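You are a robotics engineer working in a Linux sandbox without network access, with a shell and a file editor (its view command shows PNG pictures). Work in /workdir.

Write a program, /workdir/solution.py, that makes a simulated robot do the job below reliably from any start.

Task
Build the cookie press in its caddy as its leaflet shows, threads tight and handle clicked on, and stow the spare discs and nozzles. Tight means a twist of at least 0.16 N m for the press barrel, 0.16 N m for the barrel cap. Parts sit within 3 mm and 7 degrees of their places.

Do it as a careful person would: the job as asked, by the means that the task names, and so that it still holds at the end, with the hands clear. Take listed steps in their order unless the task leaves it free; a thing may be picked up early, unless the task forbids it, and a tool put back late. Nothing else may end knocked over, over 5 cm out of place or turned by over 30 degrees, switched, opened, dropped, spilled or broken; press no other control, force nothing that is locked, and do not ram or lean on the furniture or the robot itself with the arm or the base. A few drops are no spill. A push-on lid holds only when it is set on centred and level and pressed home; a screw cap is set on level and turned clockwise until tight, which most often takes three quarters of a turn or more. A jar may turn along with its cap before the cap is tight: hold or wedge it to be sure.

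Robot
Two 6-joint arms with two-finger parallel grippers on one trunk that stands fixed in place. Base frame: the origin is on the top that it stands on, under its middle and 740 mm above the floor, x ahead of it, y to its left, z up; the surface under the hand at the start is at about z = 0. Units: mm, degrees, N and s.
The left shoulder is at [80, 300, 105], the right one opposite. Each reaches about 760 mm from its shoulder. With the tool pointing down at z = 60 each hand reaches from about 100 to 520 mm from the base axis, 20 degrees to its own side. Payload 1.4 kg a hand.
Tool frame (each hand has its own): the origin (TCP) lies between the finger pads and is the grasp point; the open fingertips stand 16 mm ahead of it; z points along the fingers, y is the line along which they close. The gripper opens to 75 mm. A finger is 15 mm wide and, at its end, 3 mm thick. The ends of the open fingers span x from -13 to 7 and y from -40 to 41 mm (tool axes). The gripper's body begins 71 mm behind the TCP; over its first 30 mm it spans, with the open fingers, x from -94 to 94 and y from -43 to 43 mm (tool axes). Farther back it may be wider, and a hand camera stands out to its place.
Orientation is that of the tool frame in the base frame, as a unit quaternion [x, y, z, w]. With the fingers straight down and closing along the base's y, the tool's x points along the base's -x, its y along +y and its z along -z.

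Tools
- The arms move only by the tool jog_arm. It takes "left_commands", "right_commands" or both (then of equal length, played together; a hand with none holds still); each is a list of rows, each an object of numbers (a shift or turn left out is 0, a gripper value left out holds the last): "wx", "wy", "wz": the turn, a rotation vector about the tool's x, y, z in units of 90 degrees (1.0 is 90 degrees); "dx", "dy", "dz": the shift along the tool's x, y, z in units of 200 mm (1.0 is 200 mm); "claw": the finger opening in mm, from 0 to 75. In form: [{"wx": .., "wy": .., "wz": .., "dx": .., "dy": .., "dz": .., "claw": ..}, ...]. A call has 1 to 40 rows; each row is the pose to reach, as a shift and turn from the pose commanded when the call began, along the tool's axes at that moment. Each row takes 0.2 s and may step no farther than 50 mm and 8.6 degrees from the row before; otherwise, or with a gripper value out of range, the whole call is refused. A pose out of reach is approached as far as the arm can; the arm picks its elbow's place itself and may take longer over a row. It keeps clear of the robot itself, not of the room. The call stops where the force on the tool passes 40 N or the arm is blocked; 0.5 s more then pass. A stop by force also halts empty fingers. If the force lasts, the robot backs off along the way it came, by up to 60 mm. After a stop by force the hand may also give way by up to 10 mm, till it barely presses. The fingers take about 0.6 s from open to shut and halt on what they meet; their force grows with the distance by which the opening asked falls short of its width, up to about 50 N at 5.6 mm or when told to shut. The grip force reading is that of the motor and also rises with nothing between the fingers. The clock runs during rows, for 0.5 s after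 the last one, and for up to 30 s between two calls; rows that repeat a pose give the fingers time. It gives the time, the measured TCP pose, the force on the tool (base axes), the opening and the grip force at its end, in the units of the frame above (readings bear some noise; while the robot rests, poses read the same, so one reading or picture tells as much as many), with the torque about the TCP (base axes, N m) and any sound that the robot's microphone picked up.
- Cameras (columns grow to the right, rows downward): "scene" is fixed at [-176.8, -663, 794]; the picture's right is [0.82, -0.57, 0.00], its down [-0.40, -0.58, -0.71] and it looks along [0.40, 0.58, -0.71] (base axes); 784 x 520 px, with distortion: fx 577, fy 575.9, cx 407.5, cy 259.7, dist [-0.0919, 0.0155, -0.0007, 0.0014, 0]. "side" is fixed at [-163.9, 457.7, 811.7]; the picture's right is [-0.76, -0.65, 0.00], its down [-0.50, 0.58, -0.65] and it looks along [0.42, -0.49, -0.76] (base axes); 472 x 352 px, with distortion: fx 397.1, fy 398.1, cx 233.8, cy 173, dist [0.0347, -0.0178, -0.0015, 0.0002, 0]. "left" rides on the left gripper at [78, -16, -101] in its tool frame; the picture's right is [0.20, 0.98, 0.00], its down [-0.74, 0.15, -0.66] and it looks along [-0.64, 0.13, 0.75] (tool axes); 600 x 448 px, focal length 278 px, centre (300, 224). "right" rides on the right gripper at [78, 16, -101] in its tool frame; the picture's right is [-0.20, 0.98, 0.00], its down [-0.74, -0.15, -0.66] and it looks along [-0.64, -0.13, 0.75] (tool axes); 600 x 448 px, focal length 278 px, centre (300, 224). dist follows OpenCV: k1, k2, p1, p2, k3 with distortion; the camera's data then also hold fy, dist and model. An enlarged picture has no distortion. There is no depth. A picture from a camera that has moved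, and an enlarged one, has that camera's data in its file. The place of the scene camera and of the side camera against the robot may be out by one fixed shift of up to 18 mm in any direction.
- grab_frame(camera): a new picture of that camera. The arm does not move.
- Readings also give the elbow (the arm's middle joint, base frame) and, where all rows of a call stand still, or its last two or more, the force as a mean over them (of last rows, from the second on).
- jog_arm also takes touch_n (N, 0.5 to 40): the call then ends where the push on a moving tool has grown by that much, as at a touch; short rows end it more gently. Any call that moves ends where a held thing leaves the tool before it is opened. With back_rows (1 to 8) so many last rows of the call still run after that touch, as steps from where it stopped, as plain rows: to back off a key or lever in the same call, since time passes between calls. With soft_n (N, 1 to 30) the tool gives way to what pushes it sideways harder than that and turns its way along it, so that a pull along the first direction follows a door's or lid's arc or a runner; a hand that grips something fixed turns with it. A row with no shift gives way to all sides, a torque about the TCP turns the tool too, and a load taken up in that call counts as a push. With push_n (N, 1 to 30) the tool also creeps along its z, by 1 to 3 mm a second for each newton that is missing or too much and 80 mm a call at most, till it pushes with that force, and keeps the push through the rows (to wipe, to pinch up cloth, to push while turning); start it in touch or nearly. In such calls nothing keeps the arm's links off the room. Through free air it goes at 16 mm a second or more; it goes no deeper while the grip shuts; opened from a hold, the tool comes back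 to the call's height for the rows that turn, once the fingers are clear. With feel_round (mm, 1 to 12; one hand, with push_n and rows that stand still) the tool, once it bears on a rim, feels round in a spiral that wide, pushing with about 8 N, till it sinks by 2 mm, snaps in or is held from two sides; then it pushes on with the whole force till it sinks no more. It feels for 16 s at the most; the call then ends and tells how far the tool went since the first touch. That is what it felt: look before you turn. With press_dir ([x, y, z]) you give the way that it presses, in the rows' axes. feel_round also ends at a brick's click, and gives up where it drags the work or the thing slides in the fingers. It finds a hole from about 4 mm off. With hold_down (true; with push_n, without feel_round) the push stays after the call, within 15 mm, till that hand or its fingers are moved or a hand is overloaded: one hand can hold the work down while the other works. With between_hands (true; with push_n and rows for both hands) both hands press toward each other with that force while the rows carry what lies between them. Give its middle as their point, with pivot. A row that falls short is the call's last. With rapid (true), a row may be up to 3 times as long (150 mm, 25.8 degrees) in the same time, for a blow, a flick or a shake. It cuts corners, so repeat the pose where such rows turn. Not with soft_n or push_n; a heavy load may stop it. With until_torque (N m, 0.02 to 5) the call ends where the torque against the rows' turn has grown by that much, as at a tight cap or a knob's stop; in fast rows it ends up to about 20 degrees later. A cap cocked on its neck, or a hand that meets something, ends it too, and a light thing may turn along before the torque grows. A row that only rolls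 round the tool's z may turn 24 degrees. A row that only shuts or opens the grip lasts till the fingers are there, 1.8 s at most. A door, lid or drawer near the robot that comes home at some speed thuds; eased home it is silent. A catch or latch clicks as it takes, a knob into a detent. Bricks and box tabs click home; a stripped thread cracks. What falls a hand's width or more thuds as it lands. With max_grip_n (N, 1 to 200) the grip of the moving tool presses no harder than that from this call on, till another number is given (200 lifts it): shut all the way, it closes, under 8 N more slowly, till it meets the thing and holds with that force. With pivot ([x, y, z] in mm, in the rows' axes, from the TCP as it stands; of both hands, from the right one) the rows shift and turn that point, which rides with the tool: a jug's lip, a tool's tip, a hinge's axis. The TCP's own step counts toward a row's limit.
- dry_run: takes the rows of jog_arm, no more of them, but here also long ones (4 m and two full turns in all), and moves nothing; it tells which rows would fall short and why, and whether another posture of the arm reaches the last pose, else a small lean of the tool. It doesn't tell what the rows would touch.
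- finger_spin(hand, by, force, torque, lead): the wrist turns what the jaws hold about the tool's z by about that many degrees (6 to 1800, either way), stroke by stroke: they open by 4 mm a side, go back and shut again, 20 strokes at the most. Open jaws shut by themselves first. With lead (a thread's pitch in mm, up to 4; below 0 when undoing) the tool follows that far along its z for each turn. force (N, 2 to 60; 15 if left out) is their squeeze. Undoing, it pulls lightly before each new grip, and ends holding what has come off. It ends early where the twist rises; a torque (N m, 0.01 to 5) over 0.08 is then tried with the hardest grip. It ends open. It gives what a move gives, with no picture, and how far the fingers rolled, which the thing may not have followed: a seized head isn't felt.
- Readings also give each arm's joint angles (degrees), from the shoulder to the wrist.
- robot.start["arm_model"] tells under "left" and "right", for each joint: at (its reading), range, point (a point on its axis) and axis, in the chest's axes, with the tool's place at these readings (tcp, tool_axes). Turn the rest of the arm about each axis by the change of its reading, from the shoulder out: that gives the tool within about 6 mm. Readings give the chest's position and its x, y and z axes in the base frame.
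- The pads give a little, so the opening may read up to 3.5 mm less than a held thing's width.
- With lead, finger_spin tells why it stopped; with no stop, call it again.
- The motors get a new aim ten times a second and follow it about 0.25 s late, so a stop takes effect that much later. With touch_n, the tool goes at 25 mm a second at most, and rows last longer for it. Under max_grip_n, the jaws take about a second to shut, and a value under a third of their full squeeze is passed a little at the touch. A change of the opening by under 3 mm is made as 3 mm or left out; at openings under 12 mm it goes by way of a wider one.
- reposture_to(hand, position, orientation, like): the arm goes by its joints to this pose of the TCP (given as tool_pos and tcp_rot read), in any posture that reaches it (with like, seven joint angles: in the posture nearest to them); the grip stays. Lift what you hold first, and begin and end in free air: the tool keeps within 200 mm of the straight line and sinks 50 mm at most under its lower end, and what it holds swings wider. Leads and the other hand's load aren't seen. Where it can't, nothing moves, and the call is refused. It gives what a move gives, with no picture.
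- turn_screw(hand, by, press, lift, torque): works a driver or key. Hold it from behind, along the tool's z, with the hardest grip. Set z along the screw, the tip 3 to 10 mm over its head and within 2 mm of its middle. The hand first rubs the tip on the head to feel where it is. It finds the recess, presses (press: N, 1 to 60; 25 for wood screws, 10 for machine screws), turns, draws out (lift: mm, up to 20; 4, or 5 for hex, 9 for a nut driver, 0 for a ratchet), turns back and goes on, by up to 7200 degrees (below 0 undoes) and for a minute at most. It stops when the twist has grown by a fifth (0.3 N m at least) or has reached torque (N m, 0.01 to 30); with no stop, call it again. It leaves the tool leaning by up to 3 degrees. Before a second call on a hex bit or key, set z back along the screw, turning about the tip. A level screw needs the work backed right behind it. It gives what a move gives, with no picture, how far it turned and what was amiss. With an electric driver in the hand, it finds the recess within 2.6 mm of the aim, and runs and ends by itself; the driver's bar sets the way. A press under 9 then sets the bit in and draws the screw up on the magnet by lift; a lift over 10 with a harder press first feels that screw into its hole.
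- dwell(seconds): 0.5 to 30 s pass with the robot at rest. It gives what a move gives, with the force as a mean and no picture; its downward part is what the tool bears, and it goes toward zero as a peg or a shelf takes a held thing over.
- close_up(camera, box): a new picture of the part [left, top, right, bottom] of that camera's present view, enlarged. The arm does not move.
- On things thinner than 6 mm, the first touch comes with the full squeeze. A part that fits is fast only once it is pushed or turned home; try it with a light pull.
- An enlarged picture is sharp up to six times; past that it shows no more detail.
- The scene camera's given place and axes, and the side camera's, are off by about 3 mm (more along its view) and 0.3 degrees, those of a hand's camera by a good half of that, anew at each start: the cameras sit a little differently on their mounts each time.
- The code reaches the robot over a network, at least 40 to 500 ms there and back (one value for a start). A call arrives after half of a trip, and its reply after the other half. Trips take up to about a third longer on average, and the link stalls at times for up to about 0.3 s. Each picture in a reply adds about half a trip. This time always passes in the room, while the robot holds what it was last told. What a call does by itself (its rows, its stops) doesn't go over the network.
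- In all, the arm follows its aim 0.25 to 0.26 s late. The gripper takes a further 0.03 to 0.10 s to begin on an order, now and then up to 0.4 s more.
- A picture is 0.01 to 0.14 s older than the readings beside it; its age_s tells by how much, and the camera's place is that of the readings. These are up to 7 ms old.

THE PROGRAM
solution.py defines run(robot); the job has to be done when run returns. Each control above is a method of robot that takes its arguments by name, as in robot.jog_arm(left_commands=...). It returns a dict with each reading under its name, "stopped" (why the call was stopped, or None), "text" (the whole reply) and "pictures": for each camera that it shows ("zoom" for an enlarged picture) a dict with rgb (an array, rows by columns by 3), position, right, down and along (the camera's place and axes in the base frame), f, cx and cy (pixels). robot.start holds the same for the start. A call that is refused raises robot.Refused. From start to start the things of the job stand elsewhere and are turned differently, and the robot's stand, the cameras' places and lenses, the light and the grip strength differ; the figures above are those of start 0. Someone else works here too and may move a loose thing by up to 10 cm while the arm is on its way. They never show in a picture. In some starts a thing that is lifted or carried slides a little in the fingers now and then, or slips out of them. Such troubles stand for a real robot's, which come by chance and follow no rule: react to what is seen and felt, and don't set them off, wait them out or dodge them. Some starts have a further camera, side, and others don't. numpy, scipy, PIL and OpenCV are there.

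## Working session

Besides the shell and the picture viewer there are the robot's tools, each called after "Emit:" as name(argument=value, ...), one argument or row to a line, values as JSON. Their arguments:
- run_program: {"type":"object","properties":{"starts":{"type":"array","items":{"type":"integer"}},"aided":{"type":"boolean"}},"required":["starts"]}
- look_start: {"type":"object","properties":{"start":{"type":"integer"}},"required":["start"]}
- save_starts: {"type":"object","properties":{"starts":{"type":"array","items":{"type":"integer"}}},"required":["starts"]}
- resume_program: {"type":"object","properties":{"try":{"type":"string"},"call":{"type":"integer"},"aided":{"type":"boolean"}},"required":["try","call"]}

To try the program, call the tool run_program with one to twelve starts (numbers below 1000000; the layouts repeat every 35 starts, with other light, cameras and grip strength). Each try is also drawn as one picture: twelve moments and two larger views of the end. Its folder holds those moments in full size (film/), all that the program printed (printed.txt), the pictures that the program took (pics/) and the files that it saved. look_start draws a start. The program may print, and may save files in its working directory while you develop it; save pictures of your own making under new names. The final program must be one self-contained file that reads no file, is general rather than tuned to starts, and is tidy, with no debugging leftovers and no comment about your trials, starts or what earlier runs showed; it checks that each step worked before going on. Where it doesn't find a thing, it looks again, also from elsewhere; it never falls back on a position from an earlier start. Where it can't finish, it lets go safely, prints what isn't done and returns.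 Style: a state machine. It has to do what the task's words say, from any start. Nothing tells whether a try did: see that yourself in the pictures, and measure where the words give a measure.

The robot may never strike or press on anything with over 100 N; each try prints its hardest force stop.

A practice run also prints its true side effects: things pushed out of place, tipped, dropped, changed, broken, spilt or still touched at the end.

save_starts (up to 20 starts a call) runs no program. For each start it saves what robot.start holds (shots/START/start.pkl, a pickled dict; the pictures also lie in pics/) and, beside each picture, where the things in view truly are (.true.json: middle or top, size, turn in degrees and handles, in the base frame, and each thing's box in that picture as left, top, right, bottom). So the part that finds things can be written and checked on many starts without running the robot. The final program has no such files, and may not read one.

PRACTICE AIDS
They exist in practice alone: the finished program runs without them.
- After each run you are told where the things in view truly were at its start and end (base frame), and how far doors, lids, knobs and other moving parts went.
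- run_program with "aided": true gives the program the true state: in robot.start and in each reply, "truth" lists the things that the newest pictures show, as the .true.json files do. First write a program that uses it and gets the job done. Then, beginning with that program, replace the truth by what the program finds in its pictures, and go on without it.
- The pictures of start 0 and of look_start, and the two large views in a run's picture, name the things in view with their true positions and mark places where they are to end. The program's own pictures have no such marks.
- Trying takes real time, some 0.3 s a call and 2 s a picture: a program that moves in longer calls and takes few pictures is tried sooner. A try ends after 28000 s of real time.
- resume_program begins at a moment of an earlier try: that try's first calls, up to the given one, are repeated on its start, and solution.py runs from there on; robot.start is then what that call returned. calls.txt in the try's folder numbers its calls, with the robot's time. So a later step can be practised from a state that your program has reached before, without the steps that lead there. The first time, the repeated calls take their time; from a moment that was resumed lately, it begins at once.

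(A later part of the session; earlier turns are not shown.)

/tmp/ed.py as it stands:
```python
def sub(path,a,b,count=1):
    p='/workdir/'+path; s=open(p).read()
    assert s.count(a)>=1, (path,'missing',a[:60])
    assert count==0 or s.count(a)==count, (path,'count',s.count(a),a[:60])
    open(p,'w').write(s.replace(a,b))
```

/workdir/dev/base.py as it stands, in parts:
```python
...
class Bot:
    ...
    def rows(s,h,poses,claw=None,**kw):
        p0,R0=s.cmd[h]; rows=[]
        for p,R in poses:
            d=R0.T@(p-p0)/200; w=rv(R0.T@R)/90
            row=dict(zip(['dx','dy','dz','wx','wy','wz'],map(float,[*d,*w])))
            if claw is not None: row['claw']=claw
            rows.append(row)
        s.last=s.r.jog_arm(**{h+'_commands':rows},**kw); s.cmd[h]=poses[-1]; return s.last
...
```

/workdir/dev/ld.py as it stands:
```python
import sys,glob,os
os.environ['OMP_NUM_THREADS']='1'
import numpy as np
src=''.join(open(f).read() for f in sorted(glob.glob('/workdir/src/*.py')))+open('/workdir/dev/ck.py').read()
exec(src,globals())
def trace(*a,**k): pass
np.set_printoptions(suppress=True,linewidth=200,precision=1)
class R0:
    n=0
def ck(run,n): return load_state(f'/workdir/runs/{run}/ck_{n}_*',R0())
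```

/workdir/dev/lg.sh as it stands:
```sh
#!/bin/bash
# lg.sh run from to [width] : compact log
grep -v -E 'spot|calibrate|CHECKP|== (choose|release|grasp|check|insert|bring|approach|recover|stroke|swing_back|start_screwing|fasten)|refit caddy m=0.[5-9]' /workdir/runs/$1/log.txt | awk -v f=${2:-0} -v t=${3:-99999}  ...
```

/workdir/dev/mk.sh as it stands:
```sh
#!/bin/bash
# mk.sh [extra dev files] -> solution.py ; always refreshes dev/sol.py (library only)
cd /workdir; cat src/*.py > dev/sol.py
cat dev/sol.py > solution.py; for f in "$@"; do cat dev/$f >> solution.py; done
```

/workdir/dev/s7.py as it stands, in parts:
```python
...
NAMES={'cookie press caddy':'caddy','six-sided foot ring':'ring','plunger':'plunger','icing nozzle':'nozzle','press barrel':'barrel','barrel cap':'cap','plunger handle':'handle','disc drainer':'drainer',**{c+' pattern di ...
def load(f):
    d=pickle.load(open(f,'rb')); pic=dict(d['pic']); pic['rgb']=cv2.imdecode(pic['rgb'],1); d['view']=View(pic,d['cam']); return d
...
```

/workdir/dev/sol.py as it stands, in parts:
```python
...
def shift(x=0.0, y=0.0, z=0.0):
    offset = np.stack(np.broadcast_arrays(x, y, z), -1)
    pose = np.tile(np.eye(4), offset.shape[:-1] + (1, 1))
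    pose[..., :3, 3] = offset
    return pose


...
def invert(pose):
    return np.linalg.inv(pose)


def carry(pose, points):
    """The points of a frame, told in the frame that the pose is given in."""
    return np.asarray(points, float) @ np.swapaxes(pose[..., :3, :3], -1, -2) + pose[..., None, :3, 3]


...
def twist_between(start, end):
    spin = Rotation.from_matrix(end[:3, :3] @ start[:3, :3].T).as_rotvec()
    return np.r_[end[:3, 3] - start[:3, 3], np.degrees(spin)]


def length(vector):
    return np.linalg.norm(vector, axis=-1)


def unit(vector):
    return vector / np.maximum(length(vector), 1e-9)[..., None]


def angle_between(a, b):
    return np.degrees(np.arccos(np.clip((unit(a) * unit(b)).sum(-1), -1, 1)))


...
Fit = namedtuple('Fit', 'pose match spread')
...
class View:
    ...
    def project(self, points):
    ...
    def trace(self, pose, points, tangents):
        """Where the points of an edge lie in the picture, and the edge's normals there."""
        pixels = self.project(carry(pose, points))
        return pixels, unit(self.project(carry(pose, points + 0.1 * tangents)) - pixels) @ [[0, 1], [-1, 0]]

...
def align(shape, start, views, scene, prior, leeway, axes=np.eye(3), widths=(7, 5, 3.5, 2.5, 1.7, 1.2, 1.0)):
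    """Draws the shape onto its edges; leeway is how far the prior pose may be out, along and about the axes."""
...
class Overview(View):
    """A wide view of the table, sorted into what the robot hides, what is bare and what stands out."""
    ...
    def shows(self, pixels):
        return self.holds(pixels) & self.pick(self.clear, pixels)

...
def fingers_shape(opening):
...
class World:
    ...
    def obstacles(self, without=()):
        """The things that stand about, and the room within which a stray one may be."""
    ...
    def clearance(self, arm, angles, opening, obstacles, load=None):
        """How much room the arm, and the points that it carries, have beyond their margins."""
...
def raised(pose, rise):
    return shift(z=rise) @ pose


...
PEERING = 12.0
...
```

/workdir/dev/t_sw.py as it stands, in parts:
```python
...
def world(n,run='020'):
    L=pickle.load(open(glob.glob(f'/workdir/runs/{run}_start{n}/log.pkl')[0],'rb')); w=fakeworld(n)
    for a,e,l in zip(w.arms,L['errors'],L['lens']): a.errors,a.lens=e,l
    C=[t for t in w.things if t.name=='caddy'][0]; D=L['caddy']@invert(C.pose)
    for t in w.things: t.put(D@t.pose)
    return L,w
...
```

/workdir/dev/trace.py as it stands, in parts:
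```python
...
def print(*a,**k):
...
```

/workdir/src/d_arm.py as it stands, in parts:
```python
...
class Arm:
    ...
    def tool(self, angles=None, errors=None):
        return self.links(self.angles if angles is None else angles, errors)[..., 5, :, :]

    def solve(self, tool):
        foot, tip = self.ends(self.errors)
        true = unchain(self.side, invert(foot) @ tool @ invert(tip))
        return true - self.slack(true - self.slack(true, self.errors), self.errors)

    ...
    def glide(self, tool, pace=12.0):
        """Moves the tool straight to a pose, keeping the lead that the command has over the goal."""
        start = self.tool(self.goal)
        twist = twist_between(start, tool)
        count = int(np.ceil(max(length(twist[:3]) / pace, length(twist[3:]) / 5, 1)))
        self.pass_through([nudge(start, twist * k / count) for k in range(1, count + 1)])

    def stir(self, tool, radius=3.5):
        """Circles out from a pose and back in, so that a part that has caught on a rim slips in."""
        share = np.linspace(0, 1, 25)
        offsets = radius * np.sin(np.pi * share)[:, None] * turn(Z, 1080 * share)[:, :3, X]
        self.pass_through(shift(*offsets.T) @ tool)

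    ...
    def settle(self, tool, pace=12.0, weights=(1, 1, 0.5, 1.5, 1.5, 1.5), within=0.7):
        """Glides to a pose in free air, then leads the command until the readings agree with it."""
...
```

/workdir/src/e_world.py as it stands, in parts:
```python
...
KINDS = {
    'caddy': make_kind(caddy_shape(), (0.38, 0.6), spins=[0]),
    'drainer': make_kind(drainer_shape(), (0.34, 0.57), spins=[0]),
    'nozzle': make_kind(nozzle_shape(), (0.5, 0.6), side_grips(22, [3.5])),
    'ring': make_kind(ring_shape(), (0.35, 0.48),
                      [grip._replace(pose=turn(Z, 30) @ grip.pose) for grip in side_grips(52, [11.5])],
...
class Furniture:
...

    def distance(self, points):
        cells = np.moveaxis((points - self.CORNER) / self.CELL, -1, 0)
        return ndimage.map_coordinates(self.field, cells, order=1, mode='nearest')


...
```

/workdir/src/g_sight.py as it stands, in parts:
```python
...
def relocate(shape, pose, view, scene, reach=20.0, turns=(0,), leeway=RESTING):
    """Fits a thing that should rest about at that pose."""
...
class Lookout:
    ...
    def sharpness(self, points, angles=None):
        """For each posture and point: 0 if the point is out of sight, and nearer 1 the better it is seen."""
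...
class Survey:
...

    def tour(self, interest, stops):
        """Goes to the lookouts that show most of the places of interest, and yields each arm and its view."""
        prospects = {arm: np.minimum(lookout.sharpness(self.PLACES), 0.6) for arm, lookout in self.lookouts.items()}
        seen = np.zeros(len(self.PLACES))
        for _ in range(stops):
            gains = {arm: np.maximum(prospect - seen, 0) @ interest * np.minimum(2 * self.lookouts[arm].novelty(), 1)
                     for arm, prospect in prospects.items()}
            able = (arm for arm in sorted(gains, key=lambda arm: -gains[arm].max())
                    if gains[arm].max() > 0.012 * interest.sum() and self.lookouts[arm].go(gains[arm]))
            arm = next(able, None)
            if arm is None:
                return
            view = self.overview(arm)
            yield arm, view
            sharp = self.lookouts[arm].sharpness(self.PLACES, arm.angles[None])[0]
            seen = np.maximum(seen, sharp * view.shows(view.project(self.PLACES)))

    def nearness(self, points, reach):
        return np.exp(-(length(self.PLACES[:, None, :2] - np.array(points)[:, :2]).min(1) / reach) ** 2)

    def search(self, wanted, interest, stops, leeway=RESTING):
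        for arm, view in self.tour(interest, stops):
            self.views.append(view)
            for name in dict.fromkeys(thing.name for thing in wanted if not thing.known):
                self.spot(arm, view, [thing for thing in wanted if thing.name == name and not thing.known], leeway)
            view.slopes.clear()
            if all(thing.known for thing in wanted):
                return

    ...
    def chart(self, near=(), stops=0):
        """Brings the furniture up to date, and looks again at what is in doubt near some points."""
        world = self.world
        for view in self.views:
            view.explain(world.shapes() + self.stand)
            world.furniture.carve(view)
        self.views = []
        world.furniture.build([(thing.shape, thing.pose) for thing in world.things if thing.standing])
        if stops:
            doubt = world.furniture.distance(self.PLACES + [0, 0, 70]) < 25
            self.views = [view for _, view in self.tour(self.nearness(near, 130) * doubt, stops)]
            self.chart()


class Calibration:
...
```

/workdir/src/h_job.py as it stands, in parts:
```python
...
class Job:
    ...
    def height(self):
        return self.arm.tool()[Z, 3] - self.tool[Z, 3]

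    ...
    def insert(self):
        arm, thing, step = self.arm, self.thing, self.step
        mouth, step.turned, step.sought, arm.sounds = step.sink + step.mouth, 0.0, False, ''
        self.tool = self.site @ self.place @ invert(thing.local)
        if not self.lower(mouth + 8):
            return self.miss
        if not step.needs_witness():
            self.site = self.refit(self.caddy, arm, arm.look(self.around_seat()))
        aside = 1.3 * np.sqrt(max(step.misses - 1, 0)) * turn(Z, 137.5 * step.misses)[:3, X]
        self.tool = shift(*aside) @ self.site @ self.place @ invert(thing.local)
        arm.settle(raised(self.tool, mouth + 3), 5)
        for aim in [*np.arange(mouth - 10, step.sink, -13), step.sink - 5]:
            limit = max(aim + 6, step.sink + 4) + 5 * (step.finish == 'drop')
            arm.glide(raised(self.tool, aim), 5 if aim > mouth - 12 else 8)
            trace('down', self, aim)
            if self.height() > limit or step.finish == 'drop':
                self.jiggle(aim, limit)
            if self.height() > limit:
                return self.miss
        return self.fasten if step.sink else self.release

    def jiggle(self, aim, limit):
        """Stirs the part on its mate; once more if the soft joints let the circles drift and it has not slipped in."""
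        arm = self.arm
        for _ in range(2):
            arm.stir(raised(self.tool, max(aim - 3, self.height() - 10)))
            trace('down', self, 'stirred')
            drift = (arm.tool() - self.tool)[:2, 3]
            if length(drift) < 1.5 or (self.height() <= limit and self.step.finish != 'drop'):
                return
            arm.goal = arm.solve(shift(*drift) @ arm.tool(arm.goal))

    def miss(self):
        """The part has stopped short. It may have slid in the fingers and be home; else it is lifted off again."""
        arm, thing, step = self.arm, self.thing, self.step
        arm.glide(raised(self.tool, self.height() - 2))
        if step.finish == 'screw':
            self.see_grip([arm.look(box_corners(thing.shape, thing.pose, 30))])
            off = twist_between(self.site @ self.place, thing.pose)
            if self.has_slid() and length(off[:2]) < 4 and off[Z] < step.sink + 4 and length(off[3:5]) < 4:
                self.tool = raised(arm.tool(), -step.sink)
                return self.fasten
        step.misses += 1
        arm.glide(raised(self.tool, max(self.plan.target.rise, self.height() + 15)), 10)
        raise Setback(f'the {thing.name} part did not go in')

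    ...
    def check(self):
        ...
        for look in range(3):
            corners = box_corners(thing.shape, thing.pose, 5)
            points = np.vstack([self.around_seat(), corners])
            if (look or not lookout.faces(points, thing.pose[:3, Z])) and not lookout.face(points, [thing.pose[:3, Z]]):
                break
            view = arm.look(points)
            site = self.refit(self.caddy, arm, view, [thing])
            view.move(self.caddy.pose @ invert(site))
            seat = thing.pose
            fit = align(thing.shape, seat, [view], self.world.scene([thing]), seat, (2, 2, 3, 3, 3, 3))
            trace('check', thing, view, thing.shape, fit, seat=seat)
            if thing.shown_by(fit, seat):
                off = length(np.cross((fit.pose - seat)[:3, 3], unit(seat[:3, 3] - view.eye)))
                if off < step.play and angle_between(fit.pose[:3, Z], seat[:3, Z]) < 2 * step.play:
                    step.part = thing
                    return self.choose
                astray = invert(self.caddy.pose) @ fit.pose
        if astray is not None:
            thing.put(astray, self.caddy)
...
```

```bash
cd /workdir; echo 21; dev/lg.sh 035_start21 0 900 | awk '/plan yellow/{f=1} /plan purple/{exit} f' | head -40; echo 23;  dev/lg.sh 035_start23 0 900 | grep -B3 -A5 -E 'not where' | head -30; echo 22; dev/lg.sh 035_start22 0 900 | grep -B2 -A2 -E 'no way|free way' | head -30; cat dev/s7.py
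```

```text
21
122 plan yellow left lean 90 final 9 from [379.7 381.8 26 ]
124 [40] refit drainer m=0.53 moved [-0.3 1.2 -0.5 0 -0.2 0.3] 
124 [41] approach yellow m=0.66 moved [-0.2 -1.2 -0.9] err [-1.9 2.5 -0.9] tilt 90 incaddy [44.5 317.3 26 ]
135 grasp 3.1 [1.1 0.1 -0.3 -0.1 0 0.1]
138 [43] in hand yellow m=0.48 moved [-0.4 0.2 0.2 -0.3 0 -0.2] err [1 -1 -1.2] tilt 91 incaddy [-117.4 -20 73 ]
138 [44] slid yellow m=0.46 moved [-0.6 0.1 0.7 0.1 -30 0.2] err [0.7 -1.1 -0.7] tilt 91 incaddy [-117.4 -20 73 ]
149 down 4.0 [1.5 -2.7 12.7 -0.5 -0.5 -0.1] [1.7 -1.1 6.8] 
150 down stirred [1.4 -2.4 12.5 -1.3 -0.9 -0.2] [-0.5 1.1 6.4] 
151 down stirred [1.3 -2.2 12.6 -1.7 -0.9 -0.2] [-0.7 1.1 4.7] 
151 == miss yellow
153 !! the yellow part did not go in
154 == replan yellow
155 == witness yellow
161 [48] in hand yellow m=0.62 moved [1.2 0.1 0.7 -0.1 0 0 ] err [0.9 1 -0.8] tilt 90 incaddy [-118.4 -19.9 72 ]
167 down 4.0 [0.8 -1.8 12.1 0 -0.1 -0.2] [-0.5 0.3 7.6] 
168 down stirred [2.6 -1.9 12 -0.6 -1.4 -0.4] [-2.2 -0.1 6.7] 
169 down stirred [2.4 -1.9 11.8 -1 -2 -0.2] [0.2 0.2 5.3] 
169 == miss yellow
171 !! the yellow part did not go in
172 == replan yellow
173 == witness yellow
178 [51] in hand yellow m=0.68 moved [0.6 -0.2 1.4 0.9 0 0.7] err [0.7 -0.5 0.4] tilt 90 incaddy [-119.4 -19.9 73 ]
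188 down 4.0 [0.3 -1.4 13.1 0.1 -0.4 -0.2] [0.4 -0.9 7.4] 
189 down stirred [2.5 -2 13.2 -0.9 -1.1 -0.1] [0.1 0.8 6.5] 
190 down stirred [2.5 -2.4 13.1 -1.4 -1.7 0.1] [-0.8 1 4.9] 
190 == miss yellow
192 !! the yellow part did not go in
193 == replan yellow
194 == witness yellow
199 [54] in hand yellow m=0.75 moved [-0.2 -0.8 -0.1 -0.2 0 0.1] err [0.1 0.5 0.3] tilt 90 incaddy [-118.4 -20.9 71 ]
207 down 4.0 [0.6 -0.5 5.1 -0.2 -0.3 -0.1] [0.6 -0.2 0.7] 
208 down -5.0 [1 -0.2 -0.4 -0.3 -0.3 -0.1] [1.1 -0.1 3.5] 
213 [56] check yellow m=0.80 off [0.1 -0.1 -0.8 0.6 0 -1.3] err [1.4 -0.1 -0.8] tilt 90 incaddy [-119.4 -19.9 34 ]
23
252 [74] check nozzle m=0.64 off [-0.2 0.3 -0.9 0.1 0.5 0 ] err [0.2 0.5 -0.9] tilt 0 incaddy [66.3 -22.3 34 ]
252 plan nozzle right lean 0 final 4 from [389.8 -205.8 0 ]
254 [75] approach nozzle m=0.16 moved [17.6 13.3 -0.2] err [98.4 85.2 -14.2] tilt 0 incaddy [65.9 24.7 34 ]
254 !! the nozzle part is not where it was
255 == seek nozzle
263 plan nozzle left lean -15 stop [165 13.3 0 ] 84 from [391.9 187.3 0 ]
265 [77] approach nozzle m=0.07 moved [-18 3.1 0.4] err [-46.6 -38.3 0.4] tilt 0 incaddy [-438.2 146.4 20 ]
265 !! the nozzle part is not where it was
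266 == seek nozzle
273 plan nozzle left lean -15 stop [165 13.3 0 ] 86 from [423.2 228.2 0 ]
275 [79] approach nozzle m=0.83 moved [-0.9 3 0.2] err [1.8 2.4 0.2] tilt 0 incaddy [-438.2 146.4 20 ]
281 grasp 20.6 [-0.4 0.9 -0.2 0 -0.1 -0.1]
284 [80] in hand nozzle m=0.63 moved [-0.1 0.1 0.5 -0.2 -0.1 0 ] err [0.3 2 -0.1] tilt 0 incaddy [-225 -111.2 72 ]
22
235 [73] approach nozzle m=0.79 moved [0.2 -1.1 1.2] err [4.5 0.3 1.8] tilt 0 incaddy [-290.9 7.2 20 ]
243 grasp 20.8 [2.2 -0.3 -0.1 -0.3 -0.1 -0.2]
244 !! the left arm has no free way
245 == replan nozzle
247 [75] in hand nozzle m=0.81 moved [0.3 0.1 0.8 0.2 0.2 0 ] err [-1.1 -0.7 -0.1] tilt 1 incaddy [113 27.1 85 ]
--
260 == review nozzle
263 [79] approach nozzle m=0.76 moved [-1.9 -0.7 0 ] err [-0.1 -1.3 -1 ] tilt 0 incaddy [-75.5 187.7 20 ]
265 !! there is no way to take the nozzle part to its place
265 == review nozzle
267 [80] approach nozzle m=0.84 moved [-2 -0.1 0.8] err [-2.1 -1.5 -0.3] tilt 0 incaddy [-75.5 187.7 20 ]
270 !! there is no way to take the nozzle part to its place
270 == review nozzle
273 [81] approach nozzle m=0.78 moved [2.5 0 0.2] err [0.4 -1.6 -0.9] tilt 0 incaddy [-75.5 187.7 20 ]
277 !! there is no way to take the nozzle part to its place
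277 == review nozzle
279 [82] approach nozzle m=0.78 moved [0.5 -0.4 0.8] err [0.9 -2 -0.3] tilt 0 incaddy [-75.5 187.7 20 ]
284 !! there is no way to take the nozzle part to its place
284 plan nozzle right lean -15 final 28 from [410.7 22 0 ]
286 [83] approach nozzle m=0.73 moved [-0.7 -0.6 -0.6] err [0.1 -2.4 -1.7] tilt 0 incaddy [-75.5 187.7 20 ]
from ld import *
import time
NAMES={'cookie press caddy':'caddy','six-sided foot ring':'ring','plunger':'plunger','icing nozzle':'nozzle','press barrel':'barrel','barrel cap':'cap','plunger handle':'handle','disc drainer':'drainer',**{c+' pattern disc':c for c in('red',*SLOTS)}}
def load(f):
    d=pickle.load(open(f,'rb')); pic=dict(d['pic']); pic['rgb']=cv2.imdecode(pic['rgb'],1); d['view']=View(pic,d['cam']); return d
if __name__=='__main__':
  for f in sorted(sum((glob.glob(f'/workdir/runs/{r}*/d*.pkl') for r in sys.argv[2:]),[])):
    d=pickle.load(open(f,'rb'))
    if d['kind']!='in hand' or d['name'] not in sys.argv[1].split(','): continue
    d=load(f); pose=[p for n,p,me,b in d['things'] if me][0]; sh=KINDS[d['name']].shape
    scene=[(KINDS[n].shape,p) for n,p,me,b in d['things'] if p is not None and not me]+[(fingers_shape(d['opening']),d['tool'])]
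    t0=time.time(); lee=(2.5,0.7,2.5,0.7,2.5,0.7)
    fit=slid_fit(sh,pose,d['tool']@shift(z=PAD),[d['view']],scene,lee)
    cad=[p for n,p,me,b in d['things'] if n=='caddy'][0]; tr=[t for t in d['truth'] if NAMES.get(t['name'])==d['name']]
    m=carry(fit.pose,[sh.middle])[0]
    err=min([m-carry(cad@invert(d['C']),[t['centre']])[0] for t in tr],key=length) if tr and cad is not None else None
    print(f[14:],d['name'],f"nom {d['fit'][1]:.2f} slid {fit.match:.2f}",'moved',round(length((m-carry(pose,[sh.middle])[0]))),round(angle_between(fit.pose[:3,2],pose[:3,2])),'err',err,round(time.time()-t0,1))
```

```bash
cd /workdir; cat > dev/st.py <<'EOF'
import re,glob,sys,collections
S=collections.defaultdict(lambda:[0,0,0,0]); rows=[]
for f in sorted(sum((glob.glob(f'/workdir/runs/{r}*/log.txt') for r in sys.argv[1:]),[])):
    t=open(f).read()
    for m in re.finditer(r'== insert (\w+)(.*?)\n\d+ (== \w+|!!)',t,re.S):
        name,body,nxt=m.groups(); name='disc' if name in('green','blue','yellow','purple') else name
        s=S[name]; s[0]+=1
        if 'stirred' in body and name!='red':
            s[1]+=1; s[2]+=nxt!='== miss'
            L=[l for l in body.split('\n') if ' down ' in l]; i=[k for k,l in enumerate(L) if 'stirred' in l][0]
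            num=lambda l:[float(x) for x in re.findall(r'-?\d+\.\d*',l.split('[',1)[1])]
            a,b=num(L[i-1]),num(L[i]); rows.append(f"{f[14:26]} {name} {'ok  ' if nxt!='== miss' else 'MISS'} {a[:3]} F{a[8]} -> {b[:3]}")
for k,v in S.items(): print(k,'inserts',v[0],'stirred',v[1],'then ok',v[2])
print('\n'.join(rows))
EOF
python dev/st.py 031 032 035
```

```text
disc inserts 102 stirred 7 then ok 1
nozzle inserts 93 stirred 12 then ok 9
ring inserts 25 stirred 2 then ok 1
red inserts 24 stirred 0 then ok 0
barrel inserts 22 stirred 0 then ok 0
plunger inserts 22 stirred 0 then ok 0
cap inserts 23 stirred 2 then ok 1
handle inserts 22 stirred 0 then ok 0
031_start24/ disc MISS [2.8, -0.2, 13.3] F6.3 -> [2.7, -0.4, 13.2]
031_start3/l disc MISS [1.5, -1.3, 13.8] F8.8 -> [1.6, -1.2, 13.9]
031_start7/l nozzle ok   [-0.3, -0.7, 10.9] F2.9 -> [0.4, 0.5, -0.5]
031_start7/l nozzle ok   [0.1, -0.1, 11.8] F4.0 -> [-0.4, -0.1, 1.0]
031_start8/l ring ok   [1.0, 0.4, 7.5] F10.8 -> [-0.2, -0.3, 0.6]
032_start13/ ring MISS [0.5, 2.1, 8.6] F8.1 -> [0.6, 1.9, 8.8]
032_start15/ nozzle ok   [0.7, -0.2, 11.8] F6.4 -> [-0.2, -0.4, 2.2]
032_start15/ nozzle MISS [1.7, -5.7, 16.2] F3.1 -> [2.2, -5.9, 16.4]
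032_start15/ nozzle MISS [0.6, -1.9, 12.7] F2.9 -> [0.5, -0.4, 11.5]
032_start15/ nozzle MISS [-0.0, -0.4, 12.7] F3.1 -> [-1.1, -0.0, 11.8]
032_start16/ nozzle ok   [0.3, -0.6, 11.7] F2.1 -> [-0.1, 0.1, 5.4]
032_start4/l disc ok   [0.9, -0.4, 11.6] F1.9 -> [-0.4, -0.2, 1.9]
035_start17/ cap MISS [2.0, -1.9, 17.3] F2.9 -> [1.5, -2.1, 17.1]
035_start18/ cap ok   [1.1, -0.8, 14.1] F3.0 -> [0.2, -0.4, 9.8]
035_start20/ disc MISS [0.9, 0.2, 12.4] F4.3 -> [0.9, -0.2, 12.2]
035_start20/ nozzle ok   [1.9, -0.2, 12.5] F8.1 -> [1.8, 0.6, 10.8]
035_start21/ disc MISS [1.5, -2.7, 12.7] F6.8 -> [1.4, -2.4, 12.5]
035_start21/ disc MISS [0.8, -1.8, 12.1] F7.6 -> [2.6, -1.9, 12.0]
035_start21/ disc MISS [0.3, -1.4, 13.1] F7.4 -> [2.5, -2.0, 13.2]
035_start22/ nozzle ok   [0.5, 0.2, 11.7] F3.5 -> [0.7, 0.9, 4.1]
035_start23/ nozzle ok   [0.4, 0.2, 11.1] F8.6 -> [0.0, -0.3, 1.4]
035_start25/ nozzle ok   [0.8, -0.1, 11.3] F4.2 -> [0.2, -0.3, 2.5]
035_start26/ nozzle ok   [1.4, -0.1, 10.6] F1.1 -> [0.9, 0.5, 2.5]
```

```bash
cd /workdir/dev; export OMP_NUM_THREADS=1; cat s5.py; ls ../runs/035_start22 | grep ck_2; python s5.py 035_start22 260
```

```text
from ld import *
from PIL import Image
job=ck(sys.argv[1],int(sys.argv[2])); W=job.world; F=W.furniture
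occ=F.field<1
h=(occ*np.arange(70)).max(2)
im=np.clip(h*8,0,255).astype(np.uint8); im=cv2.applyColorMap(im,cv2.COLORMAP_JET)[...,::-1].copy(); im[h==0]=255
im=cv2.resize(im[::-1,::-1],None,fx=5,fy=5,interpolation=cv2.INTER_NEAREST)
for t in W.things:
    if t.known:
        m=t.middle; p=(int((1100-5-m[1])/2),int((850-5-m[0])/2)); cv2.circle(im,p,5,(0,0,0),1); cv2.putText(im,t.name[:3],p,0,0.4,(0,0,0))
        if t.name=='nozzle': print(m,F.distance(m[None]))
Image.fromarray(im).save('m.png')
ck_204_choose_nozzle.pkl
ck_232_choose_nozzle.pkl
ck_245_choose_nozzle.pkl
ck_260_choose_nozzle.pkl
ck_265_choose_nozzle.pkl
ck_270_choose_nozzle.pkl
ck_277_choose_nozzle.pkl
ck_284_choose_nozzle.pkl
[ 252.9 -171.3   35.8] [150.]
[411.5  23.3  20. ] [39.8]
[ 251.2 -123.3   35.5] [150.]
[ 205.2 -125.    35.4] [146.6]
```

View /workdir/dev/m.png

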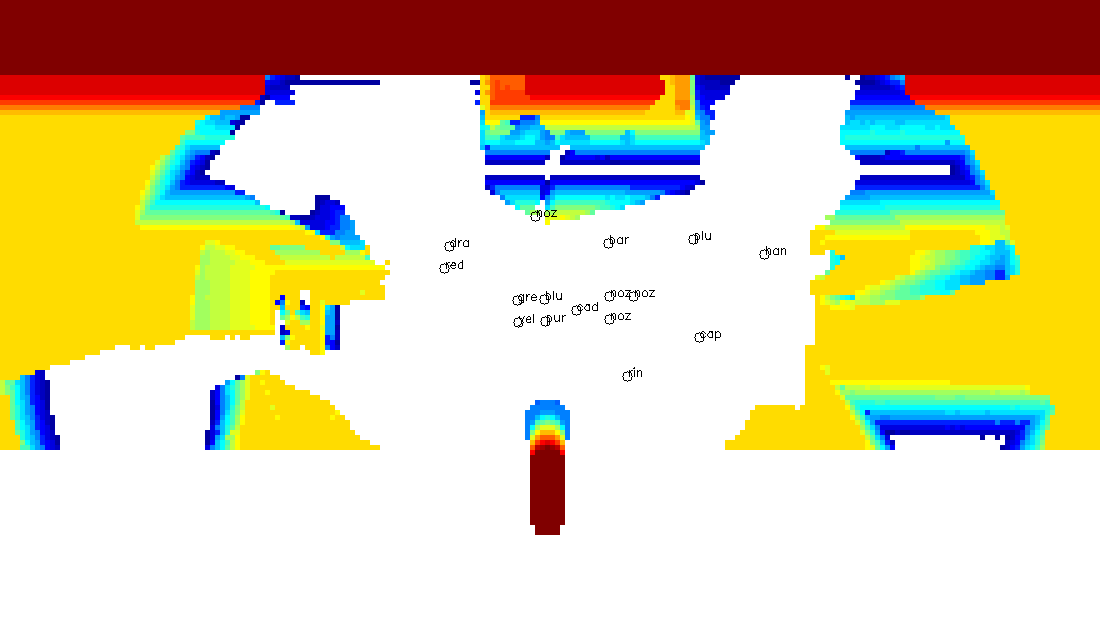

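```bash
cd /workdir; export OMP_NUM_THREADS=1; cat > /tmp/e5.py <<'EOF'
exec(open('/tmp/ed.py').read())
sub('src/e_world.py',"""    def distance(self, points):
        cells = np.moveaxis((points - self.CORNER)""","""    def doubts(self):
        \"\"\"A sample of the places that count as taken only because no view has cleared them.\"\"\"
        return self.CORNER + 2 * self.CELL * np.argwhere((self.doubtful & (self.field == 0))[::2, ::2, ::2])

    def distance(self, points):
        cells = np.moveaxis((points - self.CORNER)""")
sub('src/g_sight.py',"def tour(self, interest, stops):","def tour(self, places, interest, stops):")
sub('src/g_sight.py',"np.minimum(lookout.sharpness(self.PLACES), 0.6)","np.minimum(lookout.sharpness(places), 0.6)")
sub('src/g_sight.py',"seen = np.zeros(len(self.PLACES))","seen = np.zeros(len(places))")
sub('src/g_sight.py',"""sharpness(self.PLACES, arm.angles[None])[0]
            seen = np.maximum(seen, sharp * view.shows(view.project(self.PLACES)))""","""sharpness(places, arm.angles[None])[0]
            seen = np.maximum(seen, sharp * view.shows(view.project(places)))""")
sub('src/g_sight.py',"""    def nearness(self, points, reach):
        return np.exp(-(length(self.PLACES[:, None, :2] - np.array(points)[:, :2]).min(1) / reach) ** 2)
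""","""    def nearness(self, points, reach, places=PLACES):
        return np.exp(-(length(places[:, None, :2] - np.array(points)[:, :2]).min(1) / reach) ** 2)
""")
sub('src/g_sight.py',"in self.tour(interest, stops):","in self.tour(self.PLACES, interest, stops):")
sub('src/g_sight.py',"""        if stops:
            doubt = world.furniture.distance(self.PLACES + [0, 0, 70]) < 25
            self.views = [view for _, view in self.tour(self.nearness(near, 130) * doubt, stops)]
            self.chart()
""","""        if stops:
            doubts = world.furniture.doubts()
            doubts = doubts[np.argsort(-self.nearness(near, 110, doubts))[:2400:3]]
            self.views = [view for _, view in self.tour(doubts, self.nearness(near, 110, doubts), stops)]
            self.chart()
""")
sub('src/h_job.py',"""            if self.height() > limit or step.finish == 'drop':
                self.jiggle(aim, limit)
            if self.height() > limit:
                return self.miss
""","""            for push, radius in ((10, 3.5), (3.5, 5)):
                if self.height() > limit:
                    self.jiggle(aim, push, radius)
            if self.height() > limit:
                return self.miss
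        if step.finish == 'drop':
            arm.settle(raised(self.tool, self.height() + 1.5), 5, within=0.5)
""")
s=open('/workdir/src/h_job.py').read()
a=s.index("    def jiggle(self"); b=s.index("    def miss(self):")
open('/workdir/src/h_job.py','w').write(s[:a]+'''    def jiggle(self, aim, push, radius):
        """Stirs a part that has caught on its mate's rim, and makes up for how far the soft joints let it drift."""
        arm, caught = self.arm, self.height()
        arm.stir(raised(self.tool, max(aim - 3, caught - push)), radius)
        arm.glide(raised(self.tool, max(aim - 3, caught - 10)))
        trace('down', self, 'stirred')
        if self.height() > caught - 2:
            arm.goal = arm.solve(shift(*(arm.tool() - self.tool)[:2, 3]) @ arm.tool(arm.goal))

'''+s[b:])
sub('src/d_arm.py',"def stir(self, tool, radius=3.5):","def stir(self, tool, radius):")
EOF
python /tmp/e5.py; cd dev; cat > s9.py <<'EOF'
from s7 import *
for f in sorted(sum((glob.glob(f'/workdir/runs/{r}*/d*.pkl') for r in sys.argv[2:]),[])):
    d=pickle.load(open(f,'rb'))
    if d['kind']!='check' or d['name'] not in sys.argv[1].split(','): continue
    d=load(f); seat=d['seat']; sh=KINDS[d['name']].shape
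    scene=[(KINDS[n].shape,p) for n,p,me,b in d['things'] if p is not None and not me]+[(fingers_shape(d['opening']),d['tool'])]
    fit=relocate(sh,raised(seat,1.5),d['view'],scene,10,(0,),(4,4,1,3,3,3))
    cad=[p for n,p,me,b in d['things'] if n=='caddy'][0]; tr=[t for t in d['truth'] if NAMES.get(t['name'])==d['name']]
    t=carry(cad@invert(d['C']),[tr[0]['centre']])[0]
    print(f[14:],f"nom {d['fit'][1]:.2f}",twist_between(seat,d['fit'][0])[:3],f"wide {fit.match:.2f}",twist_between(seat,fit.pose),'true',t-seat[:3,3])
EOF
python s9.py red 035_start26 032_start15 035_start2[0-3]
```

```text
032_start15/d111.pkl nom 0.66 [-0.  -3.   0.9] wide 0.71 [-0.  -3.   0.9 -3.7 -0.9 -0. ] true [-0. -3.  2.]
032_start15/d113.pkl nom 0.69 [-0.6 -2.8  1.1] wide 0.70 [-0.4 -2.7  1.3 -2.7  1.4  0.1] true [-0. -3.  2.]
032_start15/d115.pkl nom 0.66 [ 0.4 -3.   0.4] wide 0.70 [-0.2 -2.7  0.9 -4.  -0.3 -0. ] true [-0. -3.  2.]
035_start20/d106.pkl nom 0.75 [-0.2  0.3 -0.9] wide 0.80 [-0.7  0.2 -0.   0.1  0.9  0. ] true [-0.  1.  0.]
035_start21/d102.pkl nom 0.77 [ 0.1  0.7 -0.1] wide 0.81 [-0.3  0.8  0.6  0.1  0.4 -0. ] true [ 0. -0.  0.]
035_start22/d102.pkl nom 0.77 [ 0.3  0.1 -0.2] wide 0.81 [ 0.   0.4  0.6  0.8  0.2 -0. ] true [0. 0. 0.]
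035_start23/d112.pkl nom 0.57 [ 0.8 -0.3 -0.5] wide 0.72 [ 0.3 -0.3  0.2  0.3  0.3  0. ] true [ 1. -1.  0.]
035_start26/d094.pkl nom 0.00 [0. 0. 0.] wide 0.69 [-3.3  1.3  1.   3.   6.   0. ] true [-4.  2.  2.]
035_start26/d096.pkl nom 0.41 [-3.7  2.2  2.4] wide 0.48 [-3.3  2.5  2.1  2.3  8.2 -0. ] true [-4.  2.  2.]
035_start26/d098.pkl nom 0.00 [0. 0. 0.] wide 0.66 [-3.6  1.7  1.4  2.8  7.   0. ] true [-4.  2.  2.]
035_start26/d100.pkl nom 0.48 [-4.   2.7  0.6] wide 0.41 [-3.1  3.9  1.6 -1.1  7.6 -0. ] true [-4.  2.  2.]
035_start26/d102.pkl nom 0.43 [-3.6 -0.4 -0.1] wide 0.49 [-4.2  2.9  0.9 -1.6  4.9  0. ] true [-4.   1.9  2. ]
035_start26/d104.pkl nom 0.55 [-3.1 -0.6 -1.3] wide 0.63 [-3.5  1.2  0.9  2.9  6.5 -0. ] true [-4.  2.  2.]
035_start26/d115.pkl nom 0.75 [-0.2 -0.6 -0.4] wide 0.79 [-0.5 -0.3  0.6  0.2  1.   0. ] true [-1. -1.  0.]
```

```bash
cd /workdir/dev; export OMP_NUM_THREADS=1; cat > s9.py <<'EOF'
from s7 import *
import collections
C=collections.Counter()
for f in sorted(sum((glob.glob(f'/workdir/runs/{r}*/d*.pkl') for r in sys.argv[1:]),[])):
    d=pickle.load(open(f,'rb'))
    if d['kind']!='check': continue
    d=load(f); seat=d['seat']; sh=KINDS[d['name']].shape; v=d['view']
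    scene=[(KINDS[n].shape,p) for n,p,me,b in d['things'] if p is not None and not me]+[(fingers_shape(d['opening']),d['tool'])]
    fit=relocate(sh,raised(seat,1.5),v,scene,10,(0,),(4,4,1,3,3,3)); nom=Fit(*d['fit']); C[d['name']]+=1
    off=lambda p:(round(length(np.cross((p-seat)[:3,3],unit(seat[:3,3]-v.eye))),1),round(angle_between(p[:3,2],seat[:3,2]),1))
    play=1.5 if d['name']=='red' else 2.8
    ok=lambda p:off(p)[0]<play and off(p)[1]<2*play
    if not ok(nom.pose) or nom.match<0.5 or (fit.match>nom.match+0.05 and not ok(fit.pose)): print(f[14:],d['name'],f"nom {nom.match:.2f}",*off(nom.pose),f"wide {fit.match:.2f}",*off(fit.pose))
print(C)
EOF
timeout 550 python s9.py 035 032
```

```text
032_start15/d111.pkl red nom 0.66 3.0 3.6 wide 0.71 2.9 3.8
032_start15/d113.pkl red nom 0.69 3.0 3.1 wide 0.70 3.0 3.0
032_start15/d115.pkl red nom 0.66 2.9 3.4 wide 0.70 2.8 4.0
032_start16/d093.pkl red nom 0.66 1.0 3.6 wide 0.69 0.6 1.7
032_start16/d095.pkl red nom 0.49 0.1 0.3 wide 0.70 0.1 0.1
032_start9/d109.pkl plunger nom 0.64 1.2 0.6 wide 0.77 3.8 1.5
035_start26/d094.pkl red nom 0.00 0.0 0.0 wide 0.69 2.2 6.8
035_start26/d096.pkl red nom 0.41 4.7 5.0 wide 0.48 4.5 8.5
035_start26/d098.pkl red nom 0.00 0.0 0.0 wide 0.66 2.2 7.6
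035_start26/d100.pkl red nom 0.48 4.8 6.8 wide 0.41 4.6 7.7
035_start26/d102.pkl red nom 0.43 3.6 2.0 wide 0.49 4.1 5.1
035_start26/d104.pkl red nom 0.55 3.4 1.7 wide 0.63 2.9 7.2
Counter({'nozzle': 60, 'red': 25, 'green': 16, 'blue': 16, 'yellow': 16, 'purple': 16, 'ring': 16, 'barrel': 15, 'plunger': 15, 'cap': 15, 'handle': 15})
```

```bash
cd /workdir; export OMP_NUM_THREADS=1; cat > /tmp/e6.py <<'EOF'
exec(open('/tmp/ed.py').read())
sub('src/h_job.py',"""            seat = thing.pose
            fit = align(thing.shape, seat, [view], self.world.scene([thing]), seat, (2, 2, 3, 3, 3, 3))
""","""            seat, scene = thing.pose, self.world.scene([thing])
            fit = align(thing.shape, seat, [view], scene, seat, (2, 2, 3, 3, 3, 3))
            if fit.match < 0.6:
                perched = relocate(thing.shape, raised(seat, 1.5), view, scene, 10, leeway=(4, 4, 1, 3, 3, 3))
                fit = perched if perched.match > fit.match + 0.05 else fit
""")
EOF
python /tmp/e6.py; dev/mk.sh ck.py trace.py; cd dev; cat > n11.py <<'EOF'
from ld import *
import time
job=ck('035_start22',260); w=job.world; S=job.survey
t=time.time(); d=w.furniture.doubts(); near=[[411,23,20],[230,-56,14]]; print(len(d))
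d=d[np.argsort(-S.nearness(near,110,d))[:2400:3]]; I=S.nearness(near,110,d); print(d.min(0),d.max(0),I.min(),I.max(),I.sum())
for arm,L in S.lookouts.items():
    L.view=Overview(arm.picture, arm.lens, [(fingers_shape(PEERING), np.eye(4))], np.zeros((0, 3)), np.zeros(0))
    g=np.minimum(L.sharpness(d),0.6)@I; b=np.argsort(-g)[:200]; c=w.clearance(arm,L.angles[b],75,w.obstacles())>12; b=b[c][0]; print(arm.name,g[b]/I.sum(),(arm.tool(L.angles[b])@arm.lens)[:3,2:].T,c.sum())
print(time.time()-t)
EOF
python n11.py
```

```text
15763
[ -40. -600.   20.] [680. 560. 280.] 7.46600431842047e-12 0.9698842811384255 34.72903074809626
left 0.5874341538865813 [[  0.3  -0.2  -0.9]
 [224.8 177.2 403.1]] 188
right 0.5906486918707465 [[  0.8   0.1  -0.5]
 [305.5 -62.5 381.2]] 186
1.683199167251587
```

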